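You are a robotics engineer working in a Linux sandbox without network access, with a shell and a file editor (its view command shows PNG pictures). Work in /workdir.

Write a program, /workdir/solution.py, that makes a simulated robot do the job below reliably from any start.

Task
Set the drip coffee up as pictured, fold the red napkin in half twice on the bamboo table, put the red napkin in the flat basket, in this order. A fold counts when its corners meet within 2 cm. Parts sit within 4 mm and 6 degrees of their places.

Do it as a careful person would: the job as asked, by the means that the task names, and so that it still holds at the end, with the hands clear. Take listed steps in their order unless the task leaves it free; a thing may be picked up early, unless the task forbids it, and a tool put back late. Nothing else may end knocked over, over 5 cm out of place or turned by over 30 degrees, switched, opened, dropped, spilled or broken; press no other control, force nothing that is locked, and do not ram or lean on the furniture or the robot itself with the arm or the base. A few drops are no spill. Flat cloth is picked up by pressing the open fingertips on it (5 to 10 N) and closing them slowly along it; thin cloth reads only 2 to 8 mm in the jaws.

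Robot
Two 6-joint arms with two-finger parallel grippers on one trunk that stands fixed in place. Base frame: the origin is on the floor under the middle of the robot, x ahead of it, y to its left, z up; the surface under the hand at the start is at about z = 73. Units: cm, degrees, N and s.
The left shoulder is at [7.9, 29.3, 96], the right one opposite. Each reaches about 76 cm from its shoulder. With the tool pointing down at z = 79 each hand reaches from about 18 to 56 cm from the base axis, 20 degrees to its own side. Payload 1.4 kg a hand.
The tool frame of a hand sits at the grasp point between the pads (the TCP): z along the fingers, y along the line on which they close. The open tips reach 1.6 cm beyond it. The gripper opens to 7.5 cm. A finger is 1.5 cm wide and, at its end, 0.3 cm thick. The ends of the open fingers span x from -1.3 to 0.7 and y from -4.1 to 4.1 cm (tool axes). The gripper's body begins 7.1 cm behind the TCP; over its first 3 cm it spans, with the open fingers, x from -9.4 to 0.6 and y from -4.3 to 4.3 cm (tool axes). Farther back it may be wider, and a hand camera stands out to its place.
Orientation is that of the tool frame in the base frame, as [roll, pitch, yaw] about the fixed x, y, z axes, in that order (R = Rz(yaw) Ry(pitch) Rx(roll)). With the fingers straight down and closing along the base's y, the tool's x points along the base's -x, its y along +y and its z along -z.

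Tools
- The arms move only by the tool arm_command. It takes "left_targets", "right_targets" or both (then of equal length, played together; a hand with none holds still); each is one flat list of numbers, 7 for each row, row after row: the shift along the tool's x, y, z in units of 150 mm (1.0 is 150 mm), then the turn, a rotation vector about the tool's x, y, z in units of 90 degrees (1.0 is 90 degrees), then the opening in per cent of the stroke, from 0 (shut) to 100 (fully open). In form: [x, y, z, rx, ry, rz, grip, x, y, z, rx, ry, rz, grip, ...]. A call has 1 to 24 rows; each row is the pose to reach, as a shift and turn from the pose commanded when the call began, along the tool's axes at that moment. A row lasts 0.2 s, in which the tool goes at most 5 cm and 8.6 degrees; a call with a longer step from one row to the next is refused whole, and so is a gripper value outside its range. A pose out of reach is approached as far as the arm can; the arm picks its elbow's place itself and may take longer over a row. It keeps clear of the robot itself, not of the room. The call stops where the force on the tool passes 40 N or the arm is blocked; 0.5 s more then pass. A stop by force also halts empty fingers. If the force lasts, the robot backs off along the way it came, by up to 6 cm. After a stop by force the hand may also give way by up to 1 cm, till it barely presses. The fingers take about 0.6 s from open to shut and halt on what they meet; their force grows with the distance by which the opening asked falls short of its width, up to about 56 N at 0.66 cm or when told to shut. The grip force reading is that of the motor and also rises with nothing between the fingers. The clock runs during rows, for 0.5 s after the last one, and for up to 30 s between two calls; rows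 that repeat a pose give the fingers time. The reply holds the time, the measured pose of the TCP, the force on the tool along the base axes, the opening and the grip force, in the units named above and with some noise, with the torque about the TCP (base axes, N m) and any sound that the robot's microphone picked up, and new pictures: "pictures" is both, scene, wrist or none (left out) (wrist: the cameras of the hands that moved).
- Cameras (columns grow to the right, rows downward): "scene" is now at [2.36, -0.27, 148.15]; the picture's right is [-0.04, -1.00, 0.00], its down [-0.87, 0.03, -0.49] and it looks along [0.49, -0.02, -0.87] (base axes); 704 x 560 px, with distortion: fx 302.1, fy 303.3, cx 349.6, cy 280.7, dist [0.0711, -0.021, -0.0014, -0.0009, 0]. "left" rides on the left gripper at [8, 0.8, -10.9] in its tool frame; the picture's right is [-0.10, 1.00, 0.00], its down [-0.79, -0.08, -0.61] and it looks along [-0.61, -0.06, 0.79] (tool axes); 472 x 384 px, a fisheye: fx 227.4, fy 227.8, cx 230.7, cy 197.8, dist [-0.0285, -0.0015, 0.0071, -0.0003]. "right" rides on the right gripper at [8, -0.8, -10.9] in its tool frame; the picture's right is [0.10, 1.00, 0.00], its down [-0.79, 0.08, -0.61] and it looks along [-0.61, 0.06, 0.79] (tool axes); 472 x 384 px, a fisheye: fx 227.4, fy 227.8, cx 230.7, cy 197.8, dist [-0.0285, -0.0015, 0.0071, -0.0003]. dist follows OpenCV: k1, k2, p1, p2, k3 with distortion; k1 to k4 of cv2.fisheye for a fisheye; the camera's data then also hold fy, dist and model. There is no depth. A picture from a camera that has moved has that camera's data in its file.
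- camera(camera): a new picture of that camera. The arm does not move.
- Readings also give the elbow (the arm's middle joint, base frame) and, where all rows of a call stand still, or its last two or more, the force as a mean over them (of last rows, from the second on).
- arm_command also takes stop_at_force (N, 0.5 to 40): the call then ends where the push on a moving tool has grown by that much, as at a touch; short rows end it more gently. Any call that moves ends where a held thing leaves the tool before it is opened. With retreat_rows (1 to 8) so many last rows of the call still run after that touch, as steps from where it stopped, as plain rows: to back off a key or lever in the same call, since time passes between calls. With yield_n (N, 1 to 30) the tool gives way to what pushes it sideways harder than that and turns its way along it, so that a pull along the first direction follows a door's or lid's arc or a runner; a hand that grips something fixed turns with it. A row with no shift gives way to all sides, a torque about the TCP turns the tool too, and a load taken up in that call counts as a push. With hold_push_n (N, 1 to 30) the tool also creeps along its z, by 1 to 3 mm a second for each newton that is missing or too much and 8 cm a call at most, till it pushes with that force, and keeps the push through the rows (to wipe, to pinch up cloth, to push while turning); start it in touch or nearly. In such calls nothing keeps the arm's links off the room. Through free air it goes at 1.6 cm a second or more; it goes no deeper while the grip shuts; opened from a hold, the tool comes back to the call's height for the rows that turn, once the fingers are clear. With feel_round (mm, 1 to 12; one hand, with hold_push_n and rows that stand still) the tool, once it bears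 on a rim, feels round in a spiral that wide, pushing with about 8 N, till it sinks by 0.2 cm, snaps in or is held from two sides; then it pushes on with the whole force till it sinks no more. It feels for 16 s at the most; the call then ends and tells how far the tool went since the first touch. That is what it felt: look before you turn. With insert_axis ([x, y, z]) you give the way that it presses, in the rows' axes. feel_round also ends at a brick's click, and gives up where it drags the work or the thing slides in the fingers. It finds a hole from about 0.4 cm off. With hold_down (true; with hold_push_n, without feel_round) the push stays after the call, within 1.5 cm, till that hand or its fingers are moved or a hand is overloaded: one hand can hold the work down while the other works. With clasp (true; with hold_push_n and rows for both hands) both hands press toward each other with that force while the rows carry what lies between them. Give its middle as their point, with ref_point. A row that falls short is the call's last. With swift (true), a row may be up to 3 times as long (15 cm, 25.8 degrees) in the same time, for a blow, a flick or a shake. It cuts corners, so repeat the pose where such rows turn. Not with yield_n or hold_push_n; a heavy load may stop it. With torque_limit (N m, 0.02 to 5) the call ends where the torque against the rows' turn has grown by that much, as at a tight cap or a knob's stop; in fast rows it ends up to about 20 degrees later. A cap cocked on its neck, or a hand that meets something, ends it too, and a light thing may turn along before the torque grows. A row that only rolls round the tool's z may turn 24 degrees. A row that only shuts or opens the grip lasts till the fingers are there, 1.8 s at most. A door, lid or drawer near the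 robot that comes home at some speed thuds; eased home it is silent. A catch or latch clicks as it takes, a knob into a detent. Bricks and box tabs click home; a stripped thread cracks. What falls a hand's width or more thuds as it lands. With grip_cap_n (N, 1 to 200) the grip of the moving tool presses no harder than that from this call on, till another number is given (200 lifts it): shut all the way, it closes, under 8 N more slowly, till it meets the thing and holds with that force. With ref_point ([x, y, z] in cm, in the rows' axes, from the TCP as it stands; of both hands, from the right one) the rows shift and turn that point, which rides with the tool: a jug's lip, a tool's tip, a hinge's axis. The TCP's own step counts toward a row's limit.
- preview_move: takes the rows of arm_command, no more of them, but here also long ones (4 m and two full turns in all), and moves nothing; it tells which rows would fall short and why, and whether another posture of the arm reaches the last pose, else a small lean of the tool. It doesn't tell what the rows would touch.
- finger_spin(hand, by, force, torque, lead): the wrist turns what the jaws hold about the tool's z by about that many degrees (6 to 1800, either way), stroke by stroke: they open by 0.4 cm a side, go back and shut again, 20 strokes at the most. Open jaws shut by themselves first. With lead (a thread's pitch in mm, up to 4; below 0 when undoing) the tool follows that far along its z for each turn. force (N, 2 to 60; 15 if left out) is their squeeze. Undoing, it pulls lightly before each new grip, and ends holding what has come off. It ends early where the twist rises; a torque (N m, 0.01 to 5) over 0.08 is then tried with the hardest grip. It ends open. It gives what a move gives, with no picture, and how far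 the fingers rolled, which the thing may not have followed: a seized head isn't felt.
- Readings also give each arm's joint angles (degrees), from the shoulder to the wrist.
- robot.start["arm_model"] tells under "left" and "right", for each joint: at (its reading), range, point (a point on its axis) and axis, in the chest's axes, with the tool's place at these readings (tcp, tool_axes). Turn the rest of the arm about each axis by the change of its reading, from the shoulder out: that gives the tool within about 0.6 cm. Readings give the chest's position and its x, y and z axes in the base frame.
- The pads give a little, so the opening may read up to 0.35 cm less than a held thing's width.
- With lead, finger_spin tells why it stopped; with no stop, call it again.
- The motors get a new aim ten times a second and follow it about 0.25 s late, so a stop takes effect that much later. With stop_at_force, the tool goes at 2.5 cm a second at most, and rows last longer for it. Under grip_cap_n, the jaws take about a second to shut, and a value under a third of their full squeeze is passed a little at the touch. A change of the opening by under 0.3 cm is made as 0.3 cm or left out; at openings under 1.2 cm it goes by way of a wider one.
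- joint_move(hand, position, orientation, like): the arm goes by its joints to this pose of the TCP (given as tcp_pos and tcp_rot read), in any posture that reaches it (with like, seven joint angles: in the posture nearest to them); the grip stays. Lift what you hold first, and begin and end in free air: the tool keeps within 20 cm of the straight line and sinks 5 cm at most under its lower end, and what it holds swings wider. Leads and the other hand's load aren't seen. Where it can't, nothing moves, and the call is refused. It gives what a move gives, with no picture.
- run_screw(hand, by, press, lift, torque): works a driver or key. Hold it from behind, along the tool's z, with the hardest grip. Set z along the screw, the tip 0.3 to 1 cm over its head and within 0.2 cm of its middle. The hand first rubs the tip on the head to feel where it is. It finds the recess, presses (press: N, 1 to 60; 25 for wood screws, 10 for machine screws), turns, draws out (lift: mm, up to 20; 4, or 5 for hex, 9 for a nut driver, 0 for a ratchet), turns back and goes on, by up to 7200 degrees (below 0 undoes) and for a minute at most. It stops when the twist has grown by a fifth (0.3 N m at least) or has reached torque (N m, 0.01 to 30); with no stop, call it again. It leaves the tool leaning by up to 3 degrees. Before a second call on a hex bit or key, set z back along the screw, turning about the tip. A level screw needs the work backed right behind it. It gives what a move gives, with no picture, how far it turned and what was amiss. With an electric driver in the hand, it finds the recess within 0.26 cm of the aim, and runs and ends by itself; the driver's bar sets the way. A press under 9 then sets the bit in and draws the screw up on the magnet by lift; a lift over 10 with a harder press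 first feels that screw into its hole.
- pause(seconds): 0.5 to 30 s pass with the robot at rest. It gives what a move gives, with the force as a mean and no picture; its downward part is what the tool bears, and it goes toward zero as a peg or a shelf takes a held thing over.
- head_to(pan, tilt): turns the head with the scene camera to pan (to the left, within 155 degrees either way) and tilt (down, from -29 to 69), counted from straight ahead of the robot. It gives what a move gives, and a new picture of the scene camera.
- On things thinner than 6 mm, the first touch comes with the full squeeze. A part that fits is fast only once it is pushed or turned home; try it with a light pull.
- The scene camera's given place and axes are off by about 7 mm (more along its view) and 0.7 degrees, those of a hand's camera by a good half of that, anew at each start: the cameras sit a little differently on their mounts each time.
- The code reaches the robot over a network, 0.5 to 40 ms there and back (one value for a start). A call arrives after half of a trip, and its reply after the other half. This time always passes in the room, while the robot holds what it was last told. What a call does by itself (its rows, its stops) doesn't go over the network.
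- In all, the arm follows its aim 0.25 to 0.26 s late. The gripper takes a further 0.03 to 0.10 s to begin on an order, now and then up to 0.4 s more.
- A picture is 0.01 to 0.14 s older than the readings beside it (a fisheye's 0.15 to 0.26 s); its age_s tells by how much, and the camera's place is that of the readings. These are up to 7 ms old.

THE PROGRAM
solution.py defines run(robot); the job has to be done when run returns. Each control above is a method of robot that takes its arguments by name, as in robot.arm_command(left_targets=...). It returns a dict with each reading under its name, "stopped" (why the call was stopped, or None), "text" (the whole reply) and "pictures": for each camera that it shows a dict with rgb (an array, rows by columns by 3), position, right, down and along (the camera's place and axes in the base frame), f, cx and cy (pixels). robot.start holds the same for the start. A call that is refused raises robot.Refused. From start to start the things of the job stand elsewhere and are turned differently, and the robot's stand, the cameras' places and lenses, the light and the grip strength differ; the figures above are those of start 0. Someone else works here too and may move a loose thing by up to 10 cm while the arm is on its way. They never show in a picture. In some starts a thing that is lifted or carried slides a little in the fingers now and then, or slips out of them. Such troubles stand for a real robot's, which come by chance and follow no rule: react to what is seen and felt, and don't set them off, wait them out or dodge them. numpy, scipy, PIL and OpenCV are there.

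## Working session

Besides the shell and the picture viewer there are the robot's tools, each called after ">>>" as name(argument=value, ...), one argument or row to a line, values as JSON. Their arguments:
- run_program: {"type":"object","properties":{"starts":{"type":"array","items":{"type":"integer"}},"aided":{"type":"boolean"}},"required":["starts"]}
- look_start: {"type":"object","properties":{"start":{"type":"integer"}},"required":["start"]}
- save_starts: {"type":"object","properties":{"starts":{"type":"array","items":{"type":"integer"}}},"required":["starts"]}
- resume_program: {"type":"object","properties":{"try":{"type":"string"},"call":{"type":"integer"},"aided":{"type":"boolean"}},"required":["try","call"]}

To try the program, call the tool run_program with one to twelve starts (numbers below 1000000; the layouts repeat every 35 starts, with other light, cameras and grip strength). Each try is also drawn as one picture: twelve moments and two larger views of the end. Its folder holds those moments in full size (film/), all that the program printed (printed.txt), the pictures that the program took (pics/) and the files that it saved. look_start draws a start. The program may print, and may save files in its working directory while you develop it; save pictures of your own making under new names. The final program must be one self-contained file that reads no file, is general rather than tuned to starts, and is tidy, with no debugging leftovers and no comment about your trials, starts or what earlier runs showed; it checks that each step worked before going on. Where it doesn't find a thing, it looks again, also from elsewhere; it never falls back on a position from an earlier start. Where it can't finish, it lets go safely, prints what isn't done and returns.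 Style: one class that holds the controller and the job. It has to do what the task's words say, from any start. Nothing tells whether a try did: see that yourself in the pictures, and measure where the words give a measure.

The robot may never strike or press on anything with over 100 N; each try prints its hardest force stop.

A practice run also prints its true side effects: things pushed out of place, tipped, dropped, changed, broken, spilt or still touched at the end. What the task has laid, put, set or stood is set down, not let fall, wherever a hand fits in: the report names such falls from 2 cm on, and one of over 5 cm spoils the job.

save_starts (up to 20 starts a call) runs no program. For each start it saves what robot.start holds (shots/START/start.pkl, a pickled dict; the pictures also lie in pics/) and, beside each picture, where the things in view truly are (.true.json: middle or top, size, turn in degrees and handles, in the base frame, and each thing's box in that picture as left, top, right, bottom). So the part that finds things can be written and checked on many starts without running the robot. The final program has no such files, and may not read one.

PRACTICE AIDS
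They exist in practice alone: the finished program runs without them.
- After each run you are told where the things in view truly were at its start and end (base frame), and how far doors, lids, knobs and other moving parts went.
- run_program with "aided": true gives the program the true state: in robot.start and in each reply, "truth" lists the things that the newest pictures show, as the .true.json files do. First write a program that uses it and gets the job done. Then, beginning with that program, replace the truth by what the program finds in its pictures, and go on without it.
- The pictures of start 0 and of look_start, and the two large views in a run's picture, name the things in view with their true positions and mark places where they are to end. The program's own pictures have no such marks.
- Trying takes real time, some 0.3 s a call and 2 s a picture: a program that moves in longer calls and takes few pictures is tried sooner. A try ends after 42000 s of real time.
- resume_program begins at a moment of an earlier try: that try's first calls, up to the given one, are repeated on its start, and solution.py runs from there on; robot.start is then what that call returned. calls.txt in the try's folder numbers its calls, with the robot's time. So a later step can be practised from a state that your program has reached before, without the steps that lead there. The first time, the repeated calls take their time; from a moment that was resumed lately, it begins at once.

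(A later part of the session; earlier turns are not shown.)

```bash
cd /workdir && cat src/10_geom.py src/40_plan.py src/45_cloth.py
```

```text
"""Sets up the drip coffee, folds the red napkin twice and lays it in the flat basket.

The arms' readings are off by degrees, so one Kalman filter holds the errors of the arms and the
cameras together with the poses of the things. Each picture updates it by fitting the things' edges.
Units are cm and degrees; a pose is a 4 x 4 matrix.
"""
import contextlib
import itertools

import cv2
import numpy as np
from numpy.linalg import norm
from scipy.optimize import least_squares

TABLE = 73.0
SIDE = {'left': -1, 'right': 1}
JOINT_LOW = np.array([-148, -88, 14, -88, 2, -118])
JOINT_HIGH = np.array([173, 118, 175, 88, 178, 118])
STROKE = 7.5
TIP = 1.6


# ---------------------------------------------------------------- poses and the arm's kinematics

def turn(axis, angle):
    c, s = np.cos(np.radians(angle)), np.sin(np.radians(angle))
    i, j = (axis + 1) % 3, (axis + 2) % 3
    pose = np.eye(4)
    pose[i, i], pose[i, j], pose[j, i], pose[j, j] = c, -s, s, c
    return pose


def shift(x=0.0, y=0.0, z=0.0):
    pose = np.eye(4)
    pose[:3, 3] = x, y, z
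    return pose


def invert(pose):
    back = np.eye(4)
    back[:3, :3] = pose[:3, :3].T
    back[:3, 3] = -pose[:3, 3] @ pose[:3, :3]
    return back


def carry(pose, points):
    return np.asarray(points) @ pose[:3, :3].T + pose[:3, 3]


def twist(vector):
    """The pose for a shift and a rotation vector."""
    pose = shift(*vector[:3])
    pose[:3, :3] = cv2.Rodrigues(np.radians(np.asarray(vector[3:], float)))[0]
    return pose


def untwist(pose):
    axis = np.array([pose[2, 1] - pose[1, 2], pose[0, 2] - pose[2, 0], pose[1, 0] - pose[0, 1]]) / 2
    sine = max(norm(axis), 1e-12)
    angle = np.degrees(np.arctan2(sine, (np.trace(pose) - 2) / 2))
    return np.concatenate([pose[:3, 3], axis * angle / sine])


def blend(start, end, share):
    return start @ twist(untwist(invert(start) @ end) * share)


def heading(vector):
    return np.degrees(np.arctan2(vector[1], vector[0]))


def tool_pose(point, yaw, lean=0.0):
    """Fingers down, then leaning so that they point toward the heading yaw."""
    return shift(*point) @ turn(2, yaw) @ turn(1, 180 - lean)


FLANGE_TO_TOOL = shift(16.63, 0, -4.4) @ turn(1, 90)


def links(hand, q):
    """The poses of the arm's six joints and of the tool."""
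    s = SIDE[hand]
    steps = [shift(6, -30 * s, 96) @ turn(2, s * q[0]), shift(2) @ turn(1, q[1]),
             shift(z=26.4) @ turn(1, q[2] - 90), shift(24.5, 0, 6) @ turn(1, q[3]),
             shift(7.4) @ turn(2, s * (90 - q[4])), turn(0, s * q[5]), FLANGE_TO_TOOL]
    return list(itertools.accumulate(steps, np.matmul))


def joints(hand, pose):
    """The joint angles for a tool pose; out of reach, the elbow is straight."""
    s = SIDE[hand]
    wrist = shift(-6, 30 * s, -96) @ pose @ invert(FLANGE_TO_TOOL)
    swing = heading(wrist[:2, 3])
    wrist = turn(2, -swing) @ wrist
    yaw, pitch = np.degrees(np.arcsin(np.clip(wrist[1, 0], -1, 1))), heading([wrist[0, 0], -wrist[2, 0]])
    roll = heading((turn(2, -yaw) @ turn(1, -pitch) @ wrist)[1:3, 1])
    out, _, up = wrist[:3, 3] - [2, 0, 0] - 7.4 * turn(1, pitch)[:3, 0]
    upper, fore = 26.4, np.hypot(24.5, 6)
    bend = np.arccos(np.clip((out ** 2 + up ** 2 - upper ** 2 - fore ** 2) / (2 * upper * fore), -1, 1))
    shoulder = heading([up, out]) - heading([upper + fore * np.cos(bend), fore * np.sin(bend)])
    elbow = np.degrees(bend) + heading([24.5, 6])
    return np.array([s * swing, shoulder, elbow, pitch - shoulder - elbow + 90, 90 - s * yaw, s * roll])


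# The robot keeps balls of these radii round its wrist, gripper, fingers and camera clear of itself.
GUARD = np.array([6.5, 8.5, 8.8, 7, 4.4])
# An arm's shape as balls: the link that each rides on, its place there and its radius.
ARM_BALLS = np.array([[1, 0, 0, 22, 6.5], [2, 2, 0, 5, 7.5], [2, 11, 0, 6, 5.5], [2, 19, 0, 6, 5.3], [3, 1, 0, 0.5, 5.2],
                      [4, 0, 0, 6, 4.3], [4, 0, 0, 0, 4], [6, -4.4, 0, -15, 3.8], [6, -2, 0, -1.5, 2.2],
                      *([6, x, y, -7.5, 2.8] for x in (-2, -7) for y in (-3.5, 0, 3.5)),
                      [6, 9, 0, -12.4, 2.4], [6, 4, 0, -13, 1.5]])


def room_between(poses):
    """How far the two arms keep apart."""
    on, places, radii = ARM_BALLS[:, 0].astype(int), ARM_BALLS[:, 1:4], ARM_BALLS[:, 4]
    chains = (np.array(links(hand, joints(hand, poses[hand])))[on, :3] for hand in SIDE)
    left, right = (np.einsum('nij,nj->ni', chain[..., :3], places) + chain[..., 3] for chain in chains)
    return (norm(left[:, None] - right, axis=2) - radii[:, None] - radii).min()


def body_room(hand, q):
    """How far the wrist and the hand keep from the robot's own cross beam and shoulder post."""
    chain = links(hand, q)
    points = np.vstack([chain[3][:3, 3], chain[4][:3, 3], carry(chain[6], [[-4.4, 0, -9], [-2, 0, -3], [7, 0, -11]])])
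    beam = norm(np.maximum(abs(points - [0, 0, 83.2]) - [15, 42.5, 0.45], 0), axis=1)
    post = np.hypot(norm(points[:, :2] - [6, -30 * SIDE[hand]], axis=1) - 4, np.maximum(abs(points[:, 2] - 92) - 7, 0))
    return (np.minimum(beam, post) - GUARD).min()


def leeway(hand, pose):
    """Degrees to the nearest joint limit; the last of the elbow's stretch and the robot's body count as limits."""
    q = joints(hand, pose)
    return min((q - JOINT_LOW).min(), (JOINT_HIGH - q).min(), (q[2] - 26) / 2, 2 * body_room(hand, q) - 2)


def joint_loads(hand, q):
    """The torques (N m) of the arm's own weight."""
    chain = links(hand, q)
    spots = [link[:3, 3] for link in chain]
    masses = [(1, 1.5, (spots[1] + spots[2]) / 2), (2, 1.0, (spots[2] + spots[3]) / 2),
              (3, 0.5, (spots[3] + spots[4]) / 2), (5, 0.9, carry(chain[6], [-3, 0, -9]))]
    s = SIDE[hand]
    loads = []
    for i, (axis, sign) in enumerate([(2, s), (1, 1), (1, 1), (1, 1), (2, -s), (0, s)]):
        lever = sum(kg * (middle - spots[i]) for link, kg, middle in masses if link >= i)
        loads.append(sign * chain[i][:3, axis] @ np.cross(lever, [0, 0, -0.0981]))
    return np.array(loads)


def derive(function, x, used, step=0.01):
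    """A function's value and its Jacobian, which is worked out in the used columns only."""
    value = function(x)
    slope = np.zeros((len(value), len(x)))
    for i in used:
        moved = x.copy()
        moved[i] += step
        slope[:, i] = (function(moved) - value) / step
    return value, slope


# ---------------------------------------------------------------- room to move

# The coffee in the card's order: each part's support, its height on it, and how deep it dips in.
STACKING = {'tumbler': ('server', BOARD, 0.7), 'phin': ('tumbler', 7.25, 0.55), 'press': ('phin', 1.95, 4.15),
            'lid': ('phin', 5.4, 0.7), 'pot': ('server', BOARD, 0.7), 'tea': ('server', BOARD, 0.7)}
# How each part is held: its width in the jaws and the height of the fingertips on it.
GRIPS = {'tumbler': (5.5, 5.2), 'phin': (5.4, 3.5), 'press': (1.2, 2.7), 'lid': (1.45, 1.8),
         'pot': (4.1, 2.3), 'tea': (4.6, 2.3)}
PAD = np.array([-0.35, 0, 0.9])
TIPS = np.array([0.2, 0, TIP])
GRIP_FORCE = 35
LEANS = range(10, 57, 4)
# Flat things as rounded boxes: corner radius, bottom, top and half the straight lengths.
SLABS = {'server': [(2.07, 0, RING_TOP, 6.4, 4.7)], 'basket': [(1.5, 0, 2.4, 8.5, 8.5)],
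         'napkin': [(0.1, 0, 0.1, 15, 15)], 'card': [(0.1, 0, 31, 5, 28)], 'table': [(0.1, -30, 0, 200, 200)]}
CARD = shift(8.3) @ turn(1, 28) @ shift(5)  # it leans back, close behind the server
HAND_BALLS = np.array([[x, y, -8.2, 1.3] for x in (-0.6, -4.4, -6.4, -8.4) for y in (-3.9, -2, 0, 2, 3.9)]
                      + [[-4.4, 0, z, 3.3] for z in (-12, -17, -22)]
                      + [[8.7, 0.8, -12.2, 2.3], [8.7, -0.8, -12.2, 2.3], [5, 0, -13, 1.3], [2, 0, -13, 1.3]])
FINGER_BALLS = np.array([[0.7 - r - share * (2 - 2 * r + 0.86 * (TIP - z)), r, z, r] for share in (0, 0.5, 1)
                         for z, r in ((1.4, 0.2), (0, 0.3), (-1.5, 0.45), (-3, 0.75), (-4.5, 1.1), (-6, 1.3))])


def opening(width):
    return min(width + 2.2, STROKE)


def seat(name, poses):
    support, height, _ = STACKING[name]
    return poses[support] @ shift(*SEATS.get(name, (0, 0))[:2], height)


def supports(name):
    return {STACKING[name][0]} | supports(STACKING[name][0]) if name in STACKING else set()


def grip_pose(name, foot, yaw, lean):
    """The tool's pose for holding a part that stands upright at foot."""
    pose = tool_pose([0, 0, 0], yaw, lean)
    axis, lowest = carry(pose, PAD), carry(pose, [0.5, 0, TIP])
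    return shift(*(foot - [axis[0], axis[1], lowest[2] - GRIPS[name][1]])) @ pose


def tips_pose(spot, yaw, lean, roll=0.0):
    """The tool's pose with its fingertips at a spot; a roll tilts it sideways."""
    return shift(*spot) @ turn(2, yaw) @ turn(0, roll) @ turn(1, 180 - lean) @ shift(*-TIPS)


def distance(balls, name, pose):
    """The least distance of balls (x, y, z, radius in the last axis) from a thing."""
    points = carry(invert(pose), balls[..., :3])
    least = np.inf
    for radius, bottom, top, *straight in BODIES.get(name) or SLABS[name]:
        out = norm(np.maximum(abs(points[..., :2]) - (straight or 0), 0), axis=-1) - radius
        up = np.maximum(points[..., 2] - top, bottom - points[..., 2])
        gap = np.hypot(np.maximum(out, 0), np.maximum(up, 0)) + np.minimum(np.maximum(out, up), 0)
        least = min(least, (gap - balls[..., 3]).min())
    return least


def clearance(tools, gap, poses, spared=(), load=None):
    """The least distance of the hand from the things, over the given tool poses.

    load is a held part's name and pose in the tool. It and the fingers' ends may touch the spared things.
    """
    fingers = np.vstack([(FINGER_BALLS + [0, gap / 2, 0, 0]) * [1, side, 1, 1] for side in (1, -1)])
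    ends, body = fingers[fingers[:, 2] > -2], np.vstack([fingers[fingers[:, 2] <= -2], HAND_BALLS])
    if load:
        rim = [[r * np.cos(a), r * np.sin(a), z] for r, bottom, top in BODIES[load[0]] for z in (bottom, top)
               for a in np.arange(10) * np.pi / 5]
        ends = np.vstack([ends, np.column_stack([carry(load[1], rim), np.zeros(len(rim))])])
    balls = np.vstack([body, ends])
    balls = np.array([np.column_stack([carry(tool, balls[:, :3]), balls[:, 3]]) for tool in tools])
    return min(distance(balls[:, :len(body)] if name in spared else balls, name, pose)
               for name, pose in poses.items() if not (load and name == load[0]))


def outward(hand, point):
    """The level direction from a shoulder to a point."""
    way = np.array([point[0] - 6, point[1] + 30 * SIDE[hand], 0])
    return way / norm(way)


def best_yaw(hand, name, foot, lean, poses, spared, rise):
    """The merit and the yaw of the best way to come down on a part's place by rise."""
    options = [(-np.inf, 0.0)]
    for swing in range(-90, 91, 10):
        yaw = heading(outward(hand, foot)) + swing
        tools = [shift(z=z) @ grip_pose(name, foot, yaw, lean) for z in (0, rise / 2, rise)]
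        slack = min(leeway(hand, tools[0]), leeway(hand, tools[2]))
        if slack > 2:
            room = clearance(tools, opening(GRIPS[name][0]), poses, spared)
            merit = min(room, 1.2) * 2 + min(room, 3) * 0.3 + min(slack, 10) / 8 - abs(swing) / 150
            options.append((merit - 10 * (room < 0.4), yaw))
    return max(options)


def plan_part(name, poses, foot, leans=LEANS):
    """The best merit, hand, lean, and yaws for taking a part and setting it at foot; the merit is over 0 if it can be done."""
    others = {other: pose for other, pose in poses.items() if other != name}
    plans = []
    for hand, lean in itertools.product(SIDE, leans):
        down, yaw_down = best_yaw(hand, name, foot, lean, others, supports(name), STACKING[name][2] + 1)
        if down > -5:
            up, yaw_up = best_yaw(hand, name, poses[name][:3, 3], lean, others, supports(name), 4)
            plans.append((min(up, down) + 0.2 * max(up, down) - abs(lean) / 50, hand, lean, yaw_up, yaw_down))
    return max(plans, default=(-np.inf, None, 0, 0, 0))


def seating_merit(poses):
    """The merit of the hardest place to come down on, when the parts are set up in their order."""
    poses, merits = dict(poses), []
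    for name in STACKING:
        del poses[name]
        merits.append(max(best_yaw(hand, name, seat(name, poses)[:3, 3], lean, poses, supports(name), 2)[0]
                          for hand, lean in itertools.product(SIDE, LEANS)))
        poses[name] = seat(name, poses)
    return min(merits)


def free_spots(poses, cloth, edge):
    """Spots on the table within easy reach that keep off the things and the cloth, the roomiest first."""
    spots = np.array(list(itertools.product(np.arange(max(edge + 5, 30), 53, 2), range(-40, 10, 2), [TABLE])))
    rooms = [min(norm(cloth - spot, axis=1).min(), distance(np.append(spot, 5), 'server', poses['server']),
                 *(distance(np.append(spot, 0), name, pose) for name, pose in poses.items() if name in RINGS)) for spot in spots]
    return [spots[i] for i in np.argsort(rooms)[::-1] if rooms[i] > 4.5]


def plan_aside(name, poses, cloth, edge):
    """A free spot for a part, and the hand, lean and yaws for bringing it there."""
    others = {other: pose for other, pose in poses.items() if other != name}
    for foot in free_spots(others, cloth, edge)[:5]:
        merit, *plan = plan_part(name, poses, foot, range(-22, 57, 8))
        if merit > 0:
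            return foot, *plan
    raise RuntimeError(f'there is no room to handle the {name}')


def ring_grip(way, poses):
    """The merit, hand, width and pose in the server's frame of the best grip round a ring for sliding it along way."""
    grips = [(-np.inf,)]
    for (x, y, radius), hand, lean, swing in itertools.product(SEATS.values(), SIDE, range(16, 53, 6), range(-80, 81, 10)):
        foot, width = carry(way[0], [x, y, BOARD + 0.1]), 2 * (radius + RING_WALL)
        grip = invert(way[0]) @ tips_pose(foot, heading(outward(hand, foot)) + swing, lean)
        slack = min(leeway(hand, pose @ grip) for pose in way[::2])
        if slack > 3:
            room = clearance([pose @ grip for pose in way], opening(width), poses, ['server'])
            grips.append((min(room, 1.2) - 0.7 - 10 * (room < 0.7) + min(slack, 10) / 20 - lean / 200, hand, width, grip))
    return max(grips, key=lambda grip: grip[0])


def plan_slide(poses, cloth, wanted):
    """A short way for the empty server to where its seating merit is over wanted, and a grip for it; or None."""
    outline = np.array([[x, y, 1] for x in np.linspace(-6.4, 6.4, 7) for y in np.linspace(-4.7, 4.7, 4)])
    others, ways = {name: pose for name, pose in poses.items() if name not in ('server', 'table')}, []
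    for x, y, angle in itertools.product(range(-8, 1), range(-6, 7, 3), range(-78, 79, 13)):
        way = [shift(x * share, y * share) @ poses['server'] @ turn(2, angle * share) for share in np.linspace(0, 1, 5)]
        balls = np.array([np.column_stack([carry(pose, outline), np.full(len(outline), 2.07)]) for pose in way])
        if all(distance(balls[1:], name, pose) > min(1.0, distance(balls[0], name, pose)) for name, pose in others.items()) \
                and distance(np.column_stack([cloth, np.ones(len(cloth))]), 'server', way[-1]) > 0:
            big, pot, tea = (norm(carry(way[-1], [*ring[:2], 0])[:2] - [6, -30]) for ring in SEATS.values())
            effort = 0.4 * np.hypot(x, y) + abs(angle) / 15 + 3 * (np.hypot(x, y) > 4.5 or abs(angle) > 30)
            ways.append((max(2 * max(pot + 1, tea - 1) - big, 64) + effort, len(ways), way))
    for _, _, way in sorted(ways)[:6]:
        if seating_merit({**poses, 'server': way[-1]}) > wanted:
            merit, *grip = ring_grip(way, poses)
            if merit > 0:
                return way, *grip
    return None


def steps_between(start, end, stride, angle):
    change = untwist(invert(start) @ end)
    return int(np.ceil(max(norm(change[:3]) / stride, norm(change[3:]) / angle, 1e-6)))


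def plan_route(hand, hands, goal, gap, poses, spared=(), load=None):
    """Waypoints that rise, cross and come down, as low as the things allow; and their clearance."""
    def raised(pose, height, back):
        low, out = pose[2, 3], outward(hand, pose[:3, 3])
        pose = shift(*-back * out) @ shift(z=max(height - low, 0)) @ pose
        for _ in range(20):
            q = joints(hand, pose)
            step = (float(body_room(hand, q) < 2.5) - (q[2] < 30)) * out - [0, 0, q[3] > 85 and pose[2, 3] > low + 1]
            if not step.any():
                break
            pose = shift(*step) @ pose
        return pose

    def apart(tools):
        return min(room_between({**hands, hand: tool}) for tool in tools)

    start = hands[hand]
    wanted = min(2.5, clearance([start, goal], gap, poses, spared, load) - 0.1)
    lowest, routes = max(start[2, 3], goal[2, 3]), []
    for height, (back, aside) in itertools.product(np.arange(lowest, max(lowest + 5, 103), 2), ((0, 0), (5, 0), (10, 0), (0, 10))):
        way = [start, raised(start, height, 0), raised(shift(y=-aside * SIDE[hand]) @ goal, height, back), goal]
        if back or aside:
            way.insert(3, raised(goal, min(height, goal[2, 3] + 4), 0))
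        tools = [blend(a, b, share) for a, b in zip(way, way[1:])
                 for share in np.linspace(0, 1, steps_between(a, b, 1.5, 6) + 1)[1:]]
        over = [tool for tool in tools if min(norm((tool - end)[:2, 3]) for end in (start, goal)) > 1.5]
        room = min(clearance(tools, gap, poses, spared, load) - wanted,
                   clearance(over, gap, poses, (), load) - min(wanted, 1.5) if over else 0)
        room += min(0, min(leeway(hand, tool) for tool in tools) - 0.5)
        room += min(0, apart(tools[::2]) - min(2.5, apart([start, goal]) - 0.2))
        routes.append((room, way[1:]))
        if room >= 0:
            break
    room, way = max(routes, key=lambda route: route[0])
    return way, room + wanted


# ---------------------------------------------------------------- how the hands hold cloth

SQUARE = 30.3


def strains(hand, pose, gap, poses):
    """What speaks against a pose: joint limits, reach and nearby things."""
    farther = shift(*2.5 * outward(hand, pose[:3, 3])) @ pose
    short = norm((links(hand, joints(hand, farther))[-1] - farther)[:3, 3])
    room = min(clearance([pose], gap, poses, ('table', 'basket')),
               clearance([shift(z=z) @ pose for z in (0, 2, 4, 6)], gap, {name: poses[name] for name in STACKING}) - 0.5)
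    return np.array([max(6 - leeway(hand, pose), 0) / 2.2 + 2 * short, 1.7 * max(1.5 - room, 0)])


def ease(aims, poses, guesses=None, level=(), fixed=None, gap=0.0, upright=10, onward=(0, 0, 0)):
    """For each hand's spot and yaw, the tool's pose with the least swing, lean and roll that reach it with ease.

    Also returns these tilts. The hands in level keep both fingertips equally high. fixed holds the pose of a hand that stays.
    """
    def unpack(values):
        tilts = {hand: tilt * [1, 1, hand not in level] for hand, tilt in zip(aims, values.reshape(-1, 3))}
        return {hand: tips_pose(spot, yaw + tilts[hand][0], *tilts[hand][1:]) for hand, (spot, yaw) in aims.items()}, tilts

    def faults(values):
        tools, tilts = unpack(values)
        both = {**(fixed or {}), **tools}
        parts = [[1.7 * max(margin - room_between(both), 0) if len(both) > 1 else 0]]
        for hand, tilt in tilts.items():
            parts += [(tilt - [0, upright, 0]) / ([15, 10, 1] if hand in level else [30, 40, 30]), strains(hand, shift(*onward) @ tools[hand], gap, poses)]
        return np.concatenate(parts)

    margin = 1.8 + 0.15 * max(np.ptp([spot for spot, _ in aims.values()], axis=0).max() - 14, 0)
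    starts = [np.ravel([(guesses or {}).get(hand, (0, upright, 0)) for hand in aims]), np.tile([0, 30, 0], len(aims))]
    fits = [least_squares(faults, start + 0.1, x_scale=10, ftol=0.01, max_nfev=15) for start in starts]
    return unpack(min(fits, key=lambda fit: fit.cost).x)


def gathering(pose, way, start, gap, step, follow):
    """The pose and gap of a hand that has gone from one gap to another on cloth that lies toward way.

    It follows by a share of the change, so that the inner finger stays, and rolls to keep the outer one a step lower.
    """
    pivot = shift(*carry(pose, TIPS) + way * gap / 2) @ turn(2, heading(way))
    roll = np.degrees(step / max(start + 0.3, 1.5) - step / max(gap + 0.3, 1.5))
    return shift(*way * (start - gap) * follow) @ pivot @ turn(1, roll) @ invert(pivot) @ pose, gap


def flat_frame(point, yaw):
    return shift(*point[:2], TABLE) @ turn(2, yaw)


def line_aims(frame, x, z, width, facings):
    """Each hand's spot and yaw for holding the ends of a line, x ahead of its frame and z over it."""
    return {hand: (carry(frame, [x, -SIDE[hand] * width / 2, z]), heading(frame[:2, 0]) + 90 * facing)
            for hand, facing in facings.items()}


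def strip_site(poses, edge, limit):
    """Where the first fold's open side is laid, no farther left than limit: a frame with x toward the fold.

    The strip points at the robot, keeps off the other things, and lets the hands finish both folds within easy reach.
    """
    area = np.array([[x, y, 0, 2.5] for x in np.linspace(0, 19, 5) for y in np.linspace(-15, 15, 7)])
    sites = []
    for slant, y in itertools.product(range(10, 31, 4), range(-10, 36)):
        site = flat_frame([0, y], slant - 90)
        site = shift(max(edge + V['margin'], 26) - carry(site, area[:, :3])[:, 0].min()) @ site
        balls = np.column_stack([carry(site, area[:, :3]), area[:, 3]])
        room = min(distance(balls, name, pose) for name, pose in poses.items() if name in RINGS)
        reaches = [norm(carry(site, spot)[:2] - [6, -30 * SIDE[hand]])
                   for hand, spot in (('left', [4.5, 14, 0]), ('right', [28, 0, 0]), ('right', [3.5, -14, 0]))]
        sites.append((np.sum(np.maximum(np.subtract(reaches, [56, 48, 50]), 0) ** 2) / 10 + slant / 10 + abs(y - 10) / 50
                      + 10 * max(-room, 0) + 5 * max(balls[:, 1].max() - limit, 0), len(sites), site))
    return min(sites)[2]
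```

```bash
cd /workdir && cat src/50_class.py src/80_run.py
```

```text
# ---------------------------------------------------------------- the controller and the job

# The filter's blocks of six numbers, each with its mean and standard deviation at the start. A joint's
# error is an offset, a sag under its load, a lag behind its last motion, and a play that any move renews.
ARM_ERRORS = {'offset': ([0] * 6, [1.5, 1.5, 1.5, 2, 2, 3]),
              'sag': ([0, 0.03, 0.1, 0.8, 0.8, 0], [0, 0.12, 0.25, 0.7, 0.7, 0.2]),
              'lag': ([0.12, 0.03, 0.03, 0, 0.05, 0.05], [0.06, 0.05, 0.06, 0.06, 0.07, 0.05]),
              'play': ([0] * 6, [0.07, 0.08, 0.1, 0.2, 0.25, 0.15]),
              'mount': ([0] * 6, [0.25, 0.25, 0.45, 0.4, 0.4, 0.4])}
BLOCKS = {'scene': ([0] * 6, [0.7, 0.7, 1.0, 0.7, 0.7, 0.7]), 'glance': ([0] * 6, [0.08] * 6),
          **{(hand, kind): prior for hand in SIDE for kind, prior in ARM_ERRORS.items()},
          **{name: ([0] * 6, [0] * 6) for name in (*RINGS, 'napkin')}}
SLOT = {key: slice(6 * i, 6 * i + 6) for i, key in enumerate(BLOCKS)}
# The share of a thing's edges that a picture has to show for it to count as seen.
SEEN = {'server': 0.47, 'phin': 0.5, 'lid': 0.55, 'tea': 0.5, 'press': 0.5, 'pot': 0.45, 'tumbler': 0.4,
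        'basket': 0.45, 'napkin': 0.55}
# The score that a search's find has to reach.
FOUND = {'server': 0.5, 'phin': 0.35, 'lid': 0.45, 'tea': 0.18, 'press': 0.38, 'pot': 0.25, 'tumbler': 0.24, 'basket': 0.38}


class Job:
    """A step that can't be done raises RuntimeError; the job then lets go, looks again and tries anew."""

    def __init__(self, robot):
        self.robot, self.reading = robot, robot.start
        self.x = np.concatenate([mean for mean, _ in BLOCKS.values()]).astype(float)
        self.spread = np.diag(np.concatenate([sigma for _, sigma in BLOCKS.values()]) ** 2)
        self.anchor, self.holder, self.fixtures, self.missed = {}, {}, {'table': shift(z=TABLE)}, set(FOUND)
        self.aim = {hand: self.read(hand) for hand in SIDE}
        self.gap = {hand: self.reading[hand + '_finger_gap'] for hand in SIDE}
        self.q = {hand: joints(hand, self.read(hand)) for hand in SIDE}
        self.loads = {hand: joint_loads(hand, self.q[hand]) for hand in SIDE}
        self.sense = {hand: np.zeros(6) for hand in SIDE}
        self.mount = {hand: invert(self.read(hand)) @ camera_pose(robot.start['pictures'][hand]) for hand in SIDE}
        self.pictures, self.placed, self.adrift, self.tilts = {}, [], set(), {}
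        self.cloth = self.corners = self.edge = self.origin = None
        self.yaw = 0.0

    # ------------------------------------------------------------ the belief

    def read(self, hand):
        roll, pitch, yaw = self.reading[hand + '_tcp_rot']
        return shift(*self.reading[hand + '_tcp_pos']) @ turn(2, yaw) @ turn(1, pitch) @ turn(0, roll)

    def joint_errors(self, hand, x, loads):
        offset, sag, lag, play = (x[SLOT[hand, kind]] for kind in ('offset', 'sag', 'lag', 'play'))
        return offset + sag * loads - lag * self.sense[hand] + play

    def tool(self, hand, x=None):
        """Where the hand truly is."""
        x = self.x if x is None else x
        return links(hand, self.q[hand] + self.joint_errors(hand, x, self.loads[hand]))[-1]

    def tools(self):
        return {hand: self.tool(hand) for hand in SIDE}

    def reading_for(self, hand, pose):
        """What the hand reads when it truly is at pose."""
        q = joints(hand, pose)
        q -= self.joint_errors(hand, self.x, joint_loads(hand, q))
        return links(hand, np.clip(q, JOINT_LOW + 1, JOINT_HIGH - 1))[-1]

    def eye(self, camera, x=None):
        x = self.x if x is None else x
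        if camera == 'scene':
            return self.pictures['scene']['pose'] @ twist(x[SLOT['scene']] + x[SLOT['glance']])
        return self.tool(camera, x) @ self.mount[camera] @ twist(x[SLOT[camera, 'mount']])

    def pose(self, name, x=None):
        x = self.x if x is None else x
        local = self.anchor[name] @ twist(x[SLOT[name]])
        return self.tool(self.holder[name], x) @ local if self.holder.get(name) else local

    def poses(self):
        return {**self.fixtures, **{name: self.pose(name) for name in self.anchor}}

    def columns(self, *owners):
        """The filter's entries that belong to these things, hands or cameras."""
        owners += ('glance',) * ('scene' in owners) + tuple(self.holder.get(owner) for owner in owners)
        return [i for key, slot in SLOT.items() if (key if isinstance(key, str) else key[0]) in owners
                for i in range(slot.start, slot.stop)]

    def learn(self, miss, *owners):
        """Updates the filter with the knowledge that miss(x) is a standard normal error."""
        prior = self.x
        for _ in range(3):
            value, slope = derive(miss, self.x, self.columns(*owners))
            gain = np.linalg.solve(slope @ self.spread @ slope.T + np.eye(len(value)), slope @ self.spread).T
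            before, self.x = self.x, prior - gain @ (value - slope @ (self.x - prior))
            if abs(self.x - before).max() < 0.3:
                break
        rest = np.eye(len(prior)) - gain @ slope
        self.spread = rest @ self.spread @ rest.T + gain @ gain.T

    def forget(self, key, kept, sigma):
        """Keeps only a share of what is known of a block, and adds new doubt."""
        slot, kept = SLOT[key], np.broadcast_to(kept, 6)
        self.x[slot] *= kept
        self.spread[slot] *= kept[:, None]
        self.spread[:, slot] *= kept
        self.spread[slot, slot] += np.diag(np.square(sigma))

    def put(self, name, pose, sigma):
        self.anchor[name], self.holder[name] = pose, None
        self.forget(name, 0, sigma)

    def loosen(self, name, slide, angle):
        """Allows for a thing's having moved: over its support, or between the pads."""
        if self.holder[name]:
            lever = invert(self.anchor[name]) @ shift(*PAD)
            slope = derive(lambda v: untwist(lever @ twist(v) @ invert(lever)), np.zeros(6), range(6))[1]
            slope *= [slide, 0.005, slide, angle / 10, angle, angle / 10]
            self.spread[SLOT[name], SLOT[name]] += slope @ slope.T
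        elif self.pose(name)[2, 3] > TABLE + 0.6:
            self.forget(name, 1, [slide / 2, slide / 2, slide / 2, angle, angle, 0])
        else:
            self.forget(name, 1, [slide, slide, 0, 0, 0, angle])

    def hand_over(self, name, holder):
        """Lets a thing ride with a hand from now on, or with none."""
        def local(x):
            return (invert(self.tool(holder, x)) if holder else np.eye(4)) @ self.pose(name, x)

        anchor, change = local(self.x), np.eye(len(self.x))
        change[SLOT[name]] = derive(lambda x: untwist(invert(anchor) @ local(x)), self.x, self.columns(name, holder))[1]
        self.spread = change @ self.spread @ change.T
        self.x[SLOT[name]] = 0
        self.anchor[name], self.holder[name] = anchor, holder

    def note(self, reply):
        self.reading = reply
        for hand in SIDE:
            q = joints(hand, self.read(hand))
            moved, self.q[hand] = q - self.q[hand], q
            if abs(moved).max() > 0.12:
                self.loads[hand] = joint_loads(hand, q)
                self.sense[hand] = np.clip(self.sense[hand] + moved / 0.2, -1, 1)
                kept = np.exp(-abs(moved) / 1.0 - 0.1)
                self.forget((hand, 'play'), kept, np.sqrt(1 - kept ** 2) * ARM_ERRORS['play'][1])
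                self.forget((hand, 'offset'), 1, np.full(6, 0.015 * np.sqrt(abs(moved).max())))
                for name in (name for name, holder in self.holder.items() if holder == hand):
                    self.loosen(name, 0.02 + 0.003 * abs(moved).max(), 0.2 + 0.03 * abs(moved).max())

    # ------------------------------------------------------------ looking

    def develop(self, camera, picture):
        picture = self.pictures[camera] = dict(picture, planes=colour_planes(picture['rgb']))
        if camera == 'scene':
            picture.update(pose=camera_pose(picture), clear=np.ones(picture['planes'].shape[:2], np.float32))
            self.forget('glance', 0, BLOCKS['glance'][1])
        else:
            tool = invert(self.eye(camera)) @ self.tool(camera)
            picture['clear'] = hand_mask(picture, tool, self.reading[camera + '_finger_gap'])
        picture['tint'] = table_tint(picture)
        return picture

    def register(self, picture, relative, edges_at, enough, *owners):
        """Fits edges whose pose in the camera's frame is relative(x), and learns from them if enough are found."""
        guess = relative(self.x)
        slope = derive(lambda x: untwist(invert(guess) @ relative(x)), self.x, self.columns(*owners))[1]
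        pose, share, evidence = fit_edges(picture, guess, slope @ self.spread @ slope.T, edges_at)
        if share >= enough:
            self.learn(lambda x: evidence[0] @ untwist(invert(pose) @ relative(x)) - evidence[1], *owners)
        return share >= enough

    def see_fingers(self, hand, picture):
        """Learns from the fingers' outline how the camera sits on the hand."""
        picture = dict(picture, planes=colour_planes(picture['rgb']), clear=np.ones(picture['rgb'].shape[:2], 'f4'))
        edges = finger_edges(self.reading[hand + '_finger_gap'])
        return self.register(picture, lambda x: invert(self.mount[hand] @ twist(x[SLOT[hand, 'mount']])),
                             lambda _: edges, 0.6, hand)

    def see(self, camera, name):
        """Looks for a thing in a camera's last picture: True if seen, False if it isn't there, None if unsure."""
        picture, eye, poses = self.pictures[camera], self.eye(camera), self.poses()

        def edges_at(pose):
            edges = unhidden_edges(name, {**poses, name: eye @ pose}, eye[:3, 3])
            if len(edges) == 0:
                return edges
            return edges[sample(picture['clear'], project(picture, carry(pose, edges[:, :3]))) > 0.9]

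        def relative(x):
            return invert(self.eye(camera, x)) @ self.pose(name, x)

        guess = relative(self.x)
        shown, whole = len(edges_at(guess)), len(thing_edges(name, invert(guess)[:3, 3]))
        if shown < max(10, 0.3 * whole):
            return None
        if self.register(picture, relative, edges_at, SEEN[name], camera, name):
            return True
        if name in self.placed or self.sunk(name) or shown < 0.6 * whole and not self.holder[name]:
            return None
        spread = self.spread.copy()
        self.loosen(name, 0.8, 6)
        if self.register(picture, relative, edges_at, SEEN[name] + 0.1, camera, name):
            return True
        self.spread = spread
        return False

    def observe(self, camera, picture):
        """Updates the belief from a picture."""
        self.develop(camera, picture)
        for name in SEEN:
            seen = self.see(camera, name) if name in self.anchor else None
            if seen is not None:
                self.missed = self.missed - {name} if seen else self.missed | {name}

    def search(self, camera, strictness=1.0):
        """Searches the table in a camera's last picture for the missed things; tells whether all are found."""
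        for name in FOUND:
            if name not in self.missed or self.holder.get(name):
                continue
            others = {other: self.pose(other) for other in self.anchor.keys() - self.missed - set(self.placed)}
            for score, pose in find_on_table(self.pictures[camera], self.eye(camera), name):
                middle = np.append(carry(pose, [0, 0, 0.6]), 1.0)
                if score > FOUND[name] * strictness and middle[0] > (self.edge or 0) - 3 and all(
                        distance(middle, *other) > 0 for other in others.items() if other[0] in FOUND):
                    self.put(name, pose, [1, 1, 0.02, 0.1, 0.1, 3])
                    if self.see(camera, name) or strictness == 1:
                        self.missed.discard(name)
                        break
            for part in self.placed if name == 'server' else []:
                self.put(part, seat(part, self.poses()), [0.5, 0.5, 0.1, 1.5, 1.5, 0])
        return not self.missed & {name for name in FOUND if not self.holder.get(name)}

    def survey(self):
        """Parks the hands and finds what is not where it was thought to be: with the scene camera, then with a hand's."""
        for pan, tilt, aside in ((-6, 58, 0), (-14, 62, 5), (4, 54, 8)):
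            for hand in sorted(SIDE, key=lambda hand: self.read(hand)[0, 3]):
                self.park(hand, aside)
            self.note(self.robot.head_to(pan=pan, tilt=tilt))
            self.observe('scene', self.reading['pictures']['scene'])
            if self.search('scene'):
                return
        for x, y in [] if self.load('right') else itertools.product((28, 42), (-35, -18, 0)):
            self.travel('right', tool_pose([x, y, 96], heading(outward('right', [x, y]))), look=True)
            if self.search('right', 0.7):
                return
        raise RuntimeError('not found: ' + ', '.join(sorted(self.missed)))

    # ------------------------------------------------------------ moving

    def play(self, rows, look=False, **options):
        """Sends rows of (commanded pose, opening in cm) for one or both hands; tells whether all of them ran."""
        count = len(next(iter(rows.values())))
        for first in range(0, count, 24):
            targets = {}
            for hand, line in rows.items():
                back = invert(self.aim[hand])
                targets[hand + '_targets'] = [
                    float(value) for pose, gap in line[first:first + 24]
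                    for value in (*untwist(back @ pose) / np.repeat([15, 90], 3), np.clip(100 * gap / STROKE, 0, 100))]
            last = first + 24 >= count
            self.note(self.robot.arm_command(pictures='wrist' if look and last else 'none', **targets, **options))
            cut = self.reading['stopped'] or 'out of reach' in self.reading['text']
            for hand, line in rows.items():
                self.aim[hand], self.gap[hand] = line[first:first + 24][-1]
                if cut or 'hold_push_n' in options:
                    self.aim[hand] = self.read(hand)
                    self.adrift.add(hand)
            for name, holder in self.holder.items():
                if holder and self.gap[holder] == 0 and not self.holds(holder, GRIPS[name][0]):
                    self.hand_over(name, None)
                    self.put(name, shift(*self.pose(name)[:2, 3], TABLE), [2, 2, 0.02, 0.1, 0.1, 3])
                    self.missed.add(name)
                    raise RuntimeError(f'the {name} slipped out of the fingers')
            if cut:
                return False
        for hand in rows if look else []:
            self.observe(hand, self.reading['pictures'][hand])
        return True

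    def settle(self, hand):
        """Makes the commanded pose known again after a call that left it unknown. For free air only."""
        if hand in self.adrift:
            self.aim[hand] = self.read(hand)
            with contextlib.suppress(self.robot.Refused):
                self.note(self.robot.joint_move(hand=hand, position=self.reading[hand + '_tcp_pos'],
                                                orientation=self.reading[hand + '_tcp_rot'],
                                                like=self.reading[hand + '_joint angles']))
                self.adrift.discard(hand)

    def glide(self, ways, gap=None, speed=3.0, look=False, rest=0, **options):
        """Moves hands together through commanded poses, easing into and out of each."""
        rows = {hand: [] for hand in ways}
        for leg in range(len(next(iter(ways.values())))):
            ends = {hand: ([self.aim[hand]] + way)[leg:leg + 2] for hand, way in ways.items()}
            if all(abs(a - b).max() < 1e-3 for a, b in ends.values()):
                continue
            cruise = max(steps_between(a, b, speed, 2.7 * speed) for a, b in ends.values())
            pace = np.minimum(1, (np.minimum(np.arange(cruise + 2), np.arange(cruise + 2)[::-1]) + 1) / 3)
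            pace = pace if cruise > 1 else np.ones(1)
            for hand, (a, b) in ends.items():
                rows[hand] += [blend(a, b, share) for share in np.cumsum(pace) / pace.sum()]
        for hand, line in rows.items():
            line += [ways[hand][-1]] * max(rest, 2 * look, len(line) == 0)
        return self.play({hand: [(pose, self.gap[hand] if gap is None else gap) for pose in line]
                          for hand, line in rows.items()}, look, **options)

    def go(self, hand, *poses, **options):
        """Moves a hand through true poses."""
        return self.glide({hand: [self.reading_for(hand, pose) for pose in poses]}, **options)

    def nudge(self, hand, pose, wiggle=0.0, **options):
        """Corrects a hand by what it lacks of a true pose nearby, so that friction is made up for.

        The command never lies more than a light push under the hand. A wiggle circles round it on the way.
        """
        wanted = self.reading_for(hand, pose)
        lead = untwist(invert(wanted) @ self.aim[hand] @ invert(self.tool(hand)) @ pose)
        lead *= np.repeat([min(1, 1.0 / (norm(lead[:3]) + 1e-9)), min(1, 1.0 / (norm(lead[3:]) + 1e-9))], 3)
        aim = wanted @ twist(lead)
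        aim[2, 3] = max(aim[2, 3], self.read(hand)[2, 3] - 1.1)
        if wiggle:
            phases = np.linspace(0, np.pi, 22)
            way = [shift(*wiggle * np.sin(a) ** 0.5 * turn(2, np.degrees(6 * a))[:2, 0]) @ aim for a in phases[:-1]]
            return self.play({hand: [(pose, self.gap[hand]) for pose in way + [aim] * 3]}, **options)
        return self.glide({hand: [aim]}, **{'speed': 0.7, **options})

    def load(self, hand):
        for name, holder in self.holder.items():
            if holder == hand:
                return name, invert(self.tool(hand)) @ self.pose(name)
        return None

    def travel(self, hand, goal, spared=(), **options):
        """Takes a hand to a true pose, over whatever stands between."""
        gap = max(self.reading[hand + '_finger_gap'], options.get('gap') or 0)
        way, _ = plan_route(hand, self.tools(), goal, gap, self.poses(), spared, self.load(hand))
        if hand in self.adrift or options.get('gap', STROKE) < gap - 0.1:
            self.go(hand, way.pop(0))
            self.settle(hand)
        if not self.go(hand, *way, **options):
            raise RuntimeError('the arm did not get to where it was sent')

    def park(self, hand, aside=0):
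        """Takes a hand out of the scene camera's way; what it holds stays upright."""
        goal = tool_pose([22 - aside / 2, -(41 + aside) * SIDE[hand], 100], -20 * SIDE[hand])
        if self.load(hand):
            lean = np.degrees(np.arccos(-self.tool(hand)[2, 2]))
            goal = tool_pose([28, -(50 + aside) * SIDE[hand], 93], -40 * SIDE[hand], lean)
        if norm((self.tool(hand) - goal)[:3, 3]) > 3.5:
            self.travel(hand, goal)

    def fingers(self, hand, gap, rows=3, **options):
        line = [(self.aim[hand], value) for value in np.linspace(self.reading[hand + '_finger_gap'], gap, rows + 1)[1:]]
        return self.play({hand: line + line[-1:] * 2}, **options)

    # ------------------------------------------------------------ the whole job

    def release(self):
        """Sets down what the hands hold, and lets go."""
        pinching = [hand for hand in SIDE if self.holds_cloth(hand)]
        if pinching:
            for hand in pinching:
                self.settle(hand)
            drop = min(clearance([self.tool(hand)], 0, self.poses()) for hand in pinching) - 2
            self.glide({hand: [shift(z=-max(drop, 0)) @ self.aim[hand]] for hand in pinching}, speed=1.5)
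        for hand in SIDE:
            if self.load(hand):
                name = self.load(hand)[0]
                self.go(hand, shift(z=STACKING[name][2] + 1.5) @ self.tool(hand), speed=1.0)
                self.stand(name, hand, *self.origin)
            elif self.gap[hand] == 0:
                self.fingers(hand, min(self.reading[hand + '_finger_gap'] + 2, STROKE))
                self.withdraw(hand, 3)

    def attempt(self, step, *arguments):
        """Does a step of the job; after a trouble it lets go, looks and tries again. Tells whether it is done."""
        for tries in range(6):
            try:
                if tries:
                    self.release()
                    self.survey()
                step(*arguments)
                return True
            except (RuntimeError, self.robot.Refused) as trouble:
                print(trouble)
        return False

    def begin(self):
        self.find_napkin()
        self.fixtures['card'] = shift(*self.pose('server')[:3, 3]) @ CARD

    def finish(self):
        self.release()
        for hand in sorted(SIDE, key=lambda hand: self.read(hand)[0, 3]):
            self.park(hand)

    def run(self):
        for hand in SIDE:
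            self.see_fingers(hand, self.robot.start['pictures'][hand])
        steps = [('finding the things', self.begin), ('making room', self.make_room),
                 *((f'setting up the {name}', self.place, name) for name in STACKING),
                 ('folding the napkin', self.fold), ('putting the napkin in the basket', self.stow)]
        while steps and self.attempt(*steps[0][1:]):
            del steps[0]
        for _ in range(2):
            with contextlib.suppress(RuntimeError, self.robot.Refused):
                self.finish()
        print('Not done: ' + ', '.join(words for words, *_ in steps) if steps else 'Done.')


def run(robot):
    Job(robot).run()
```

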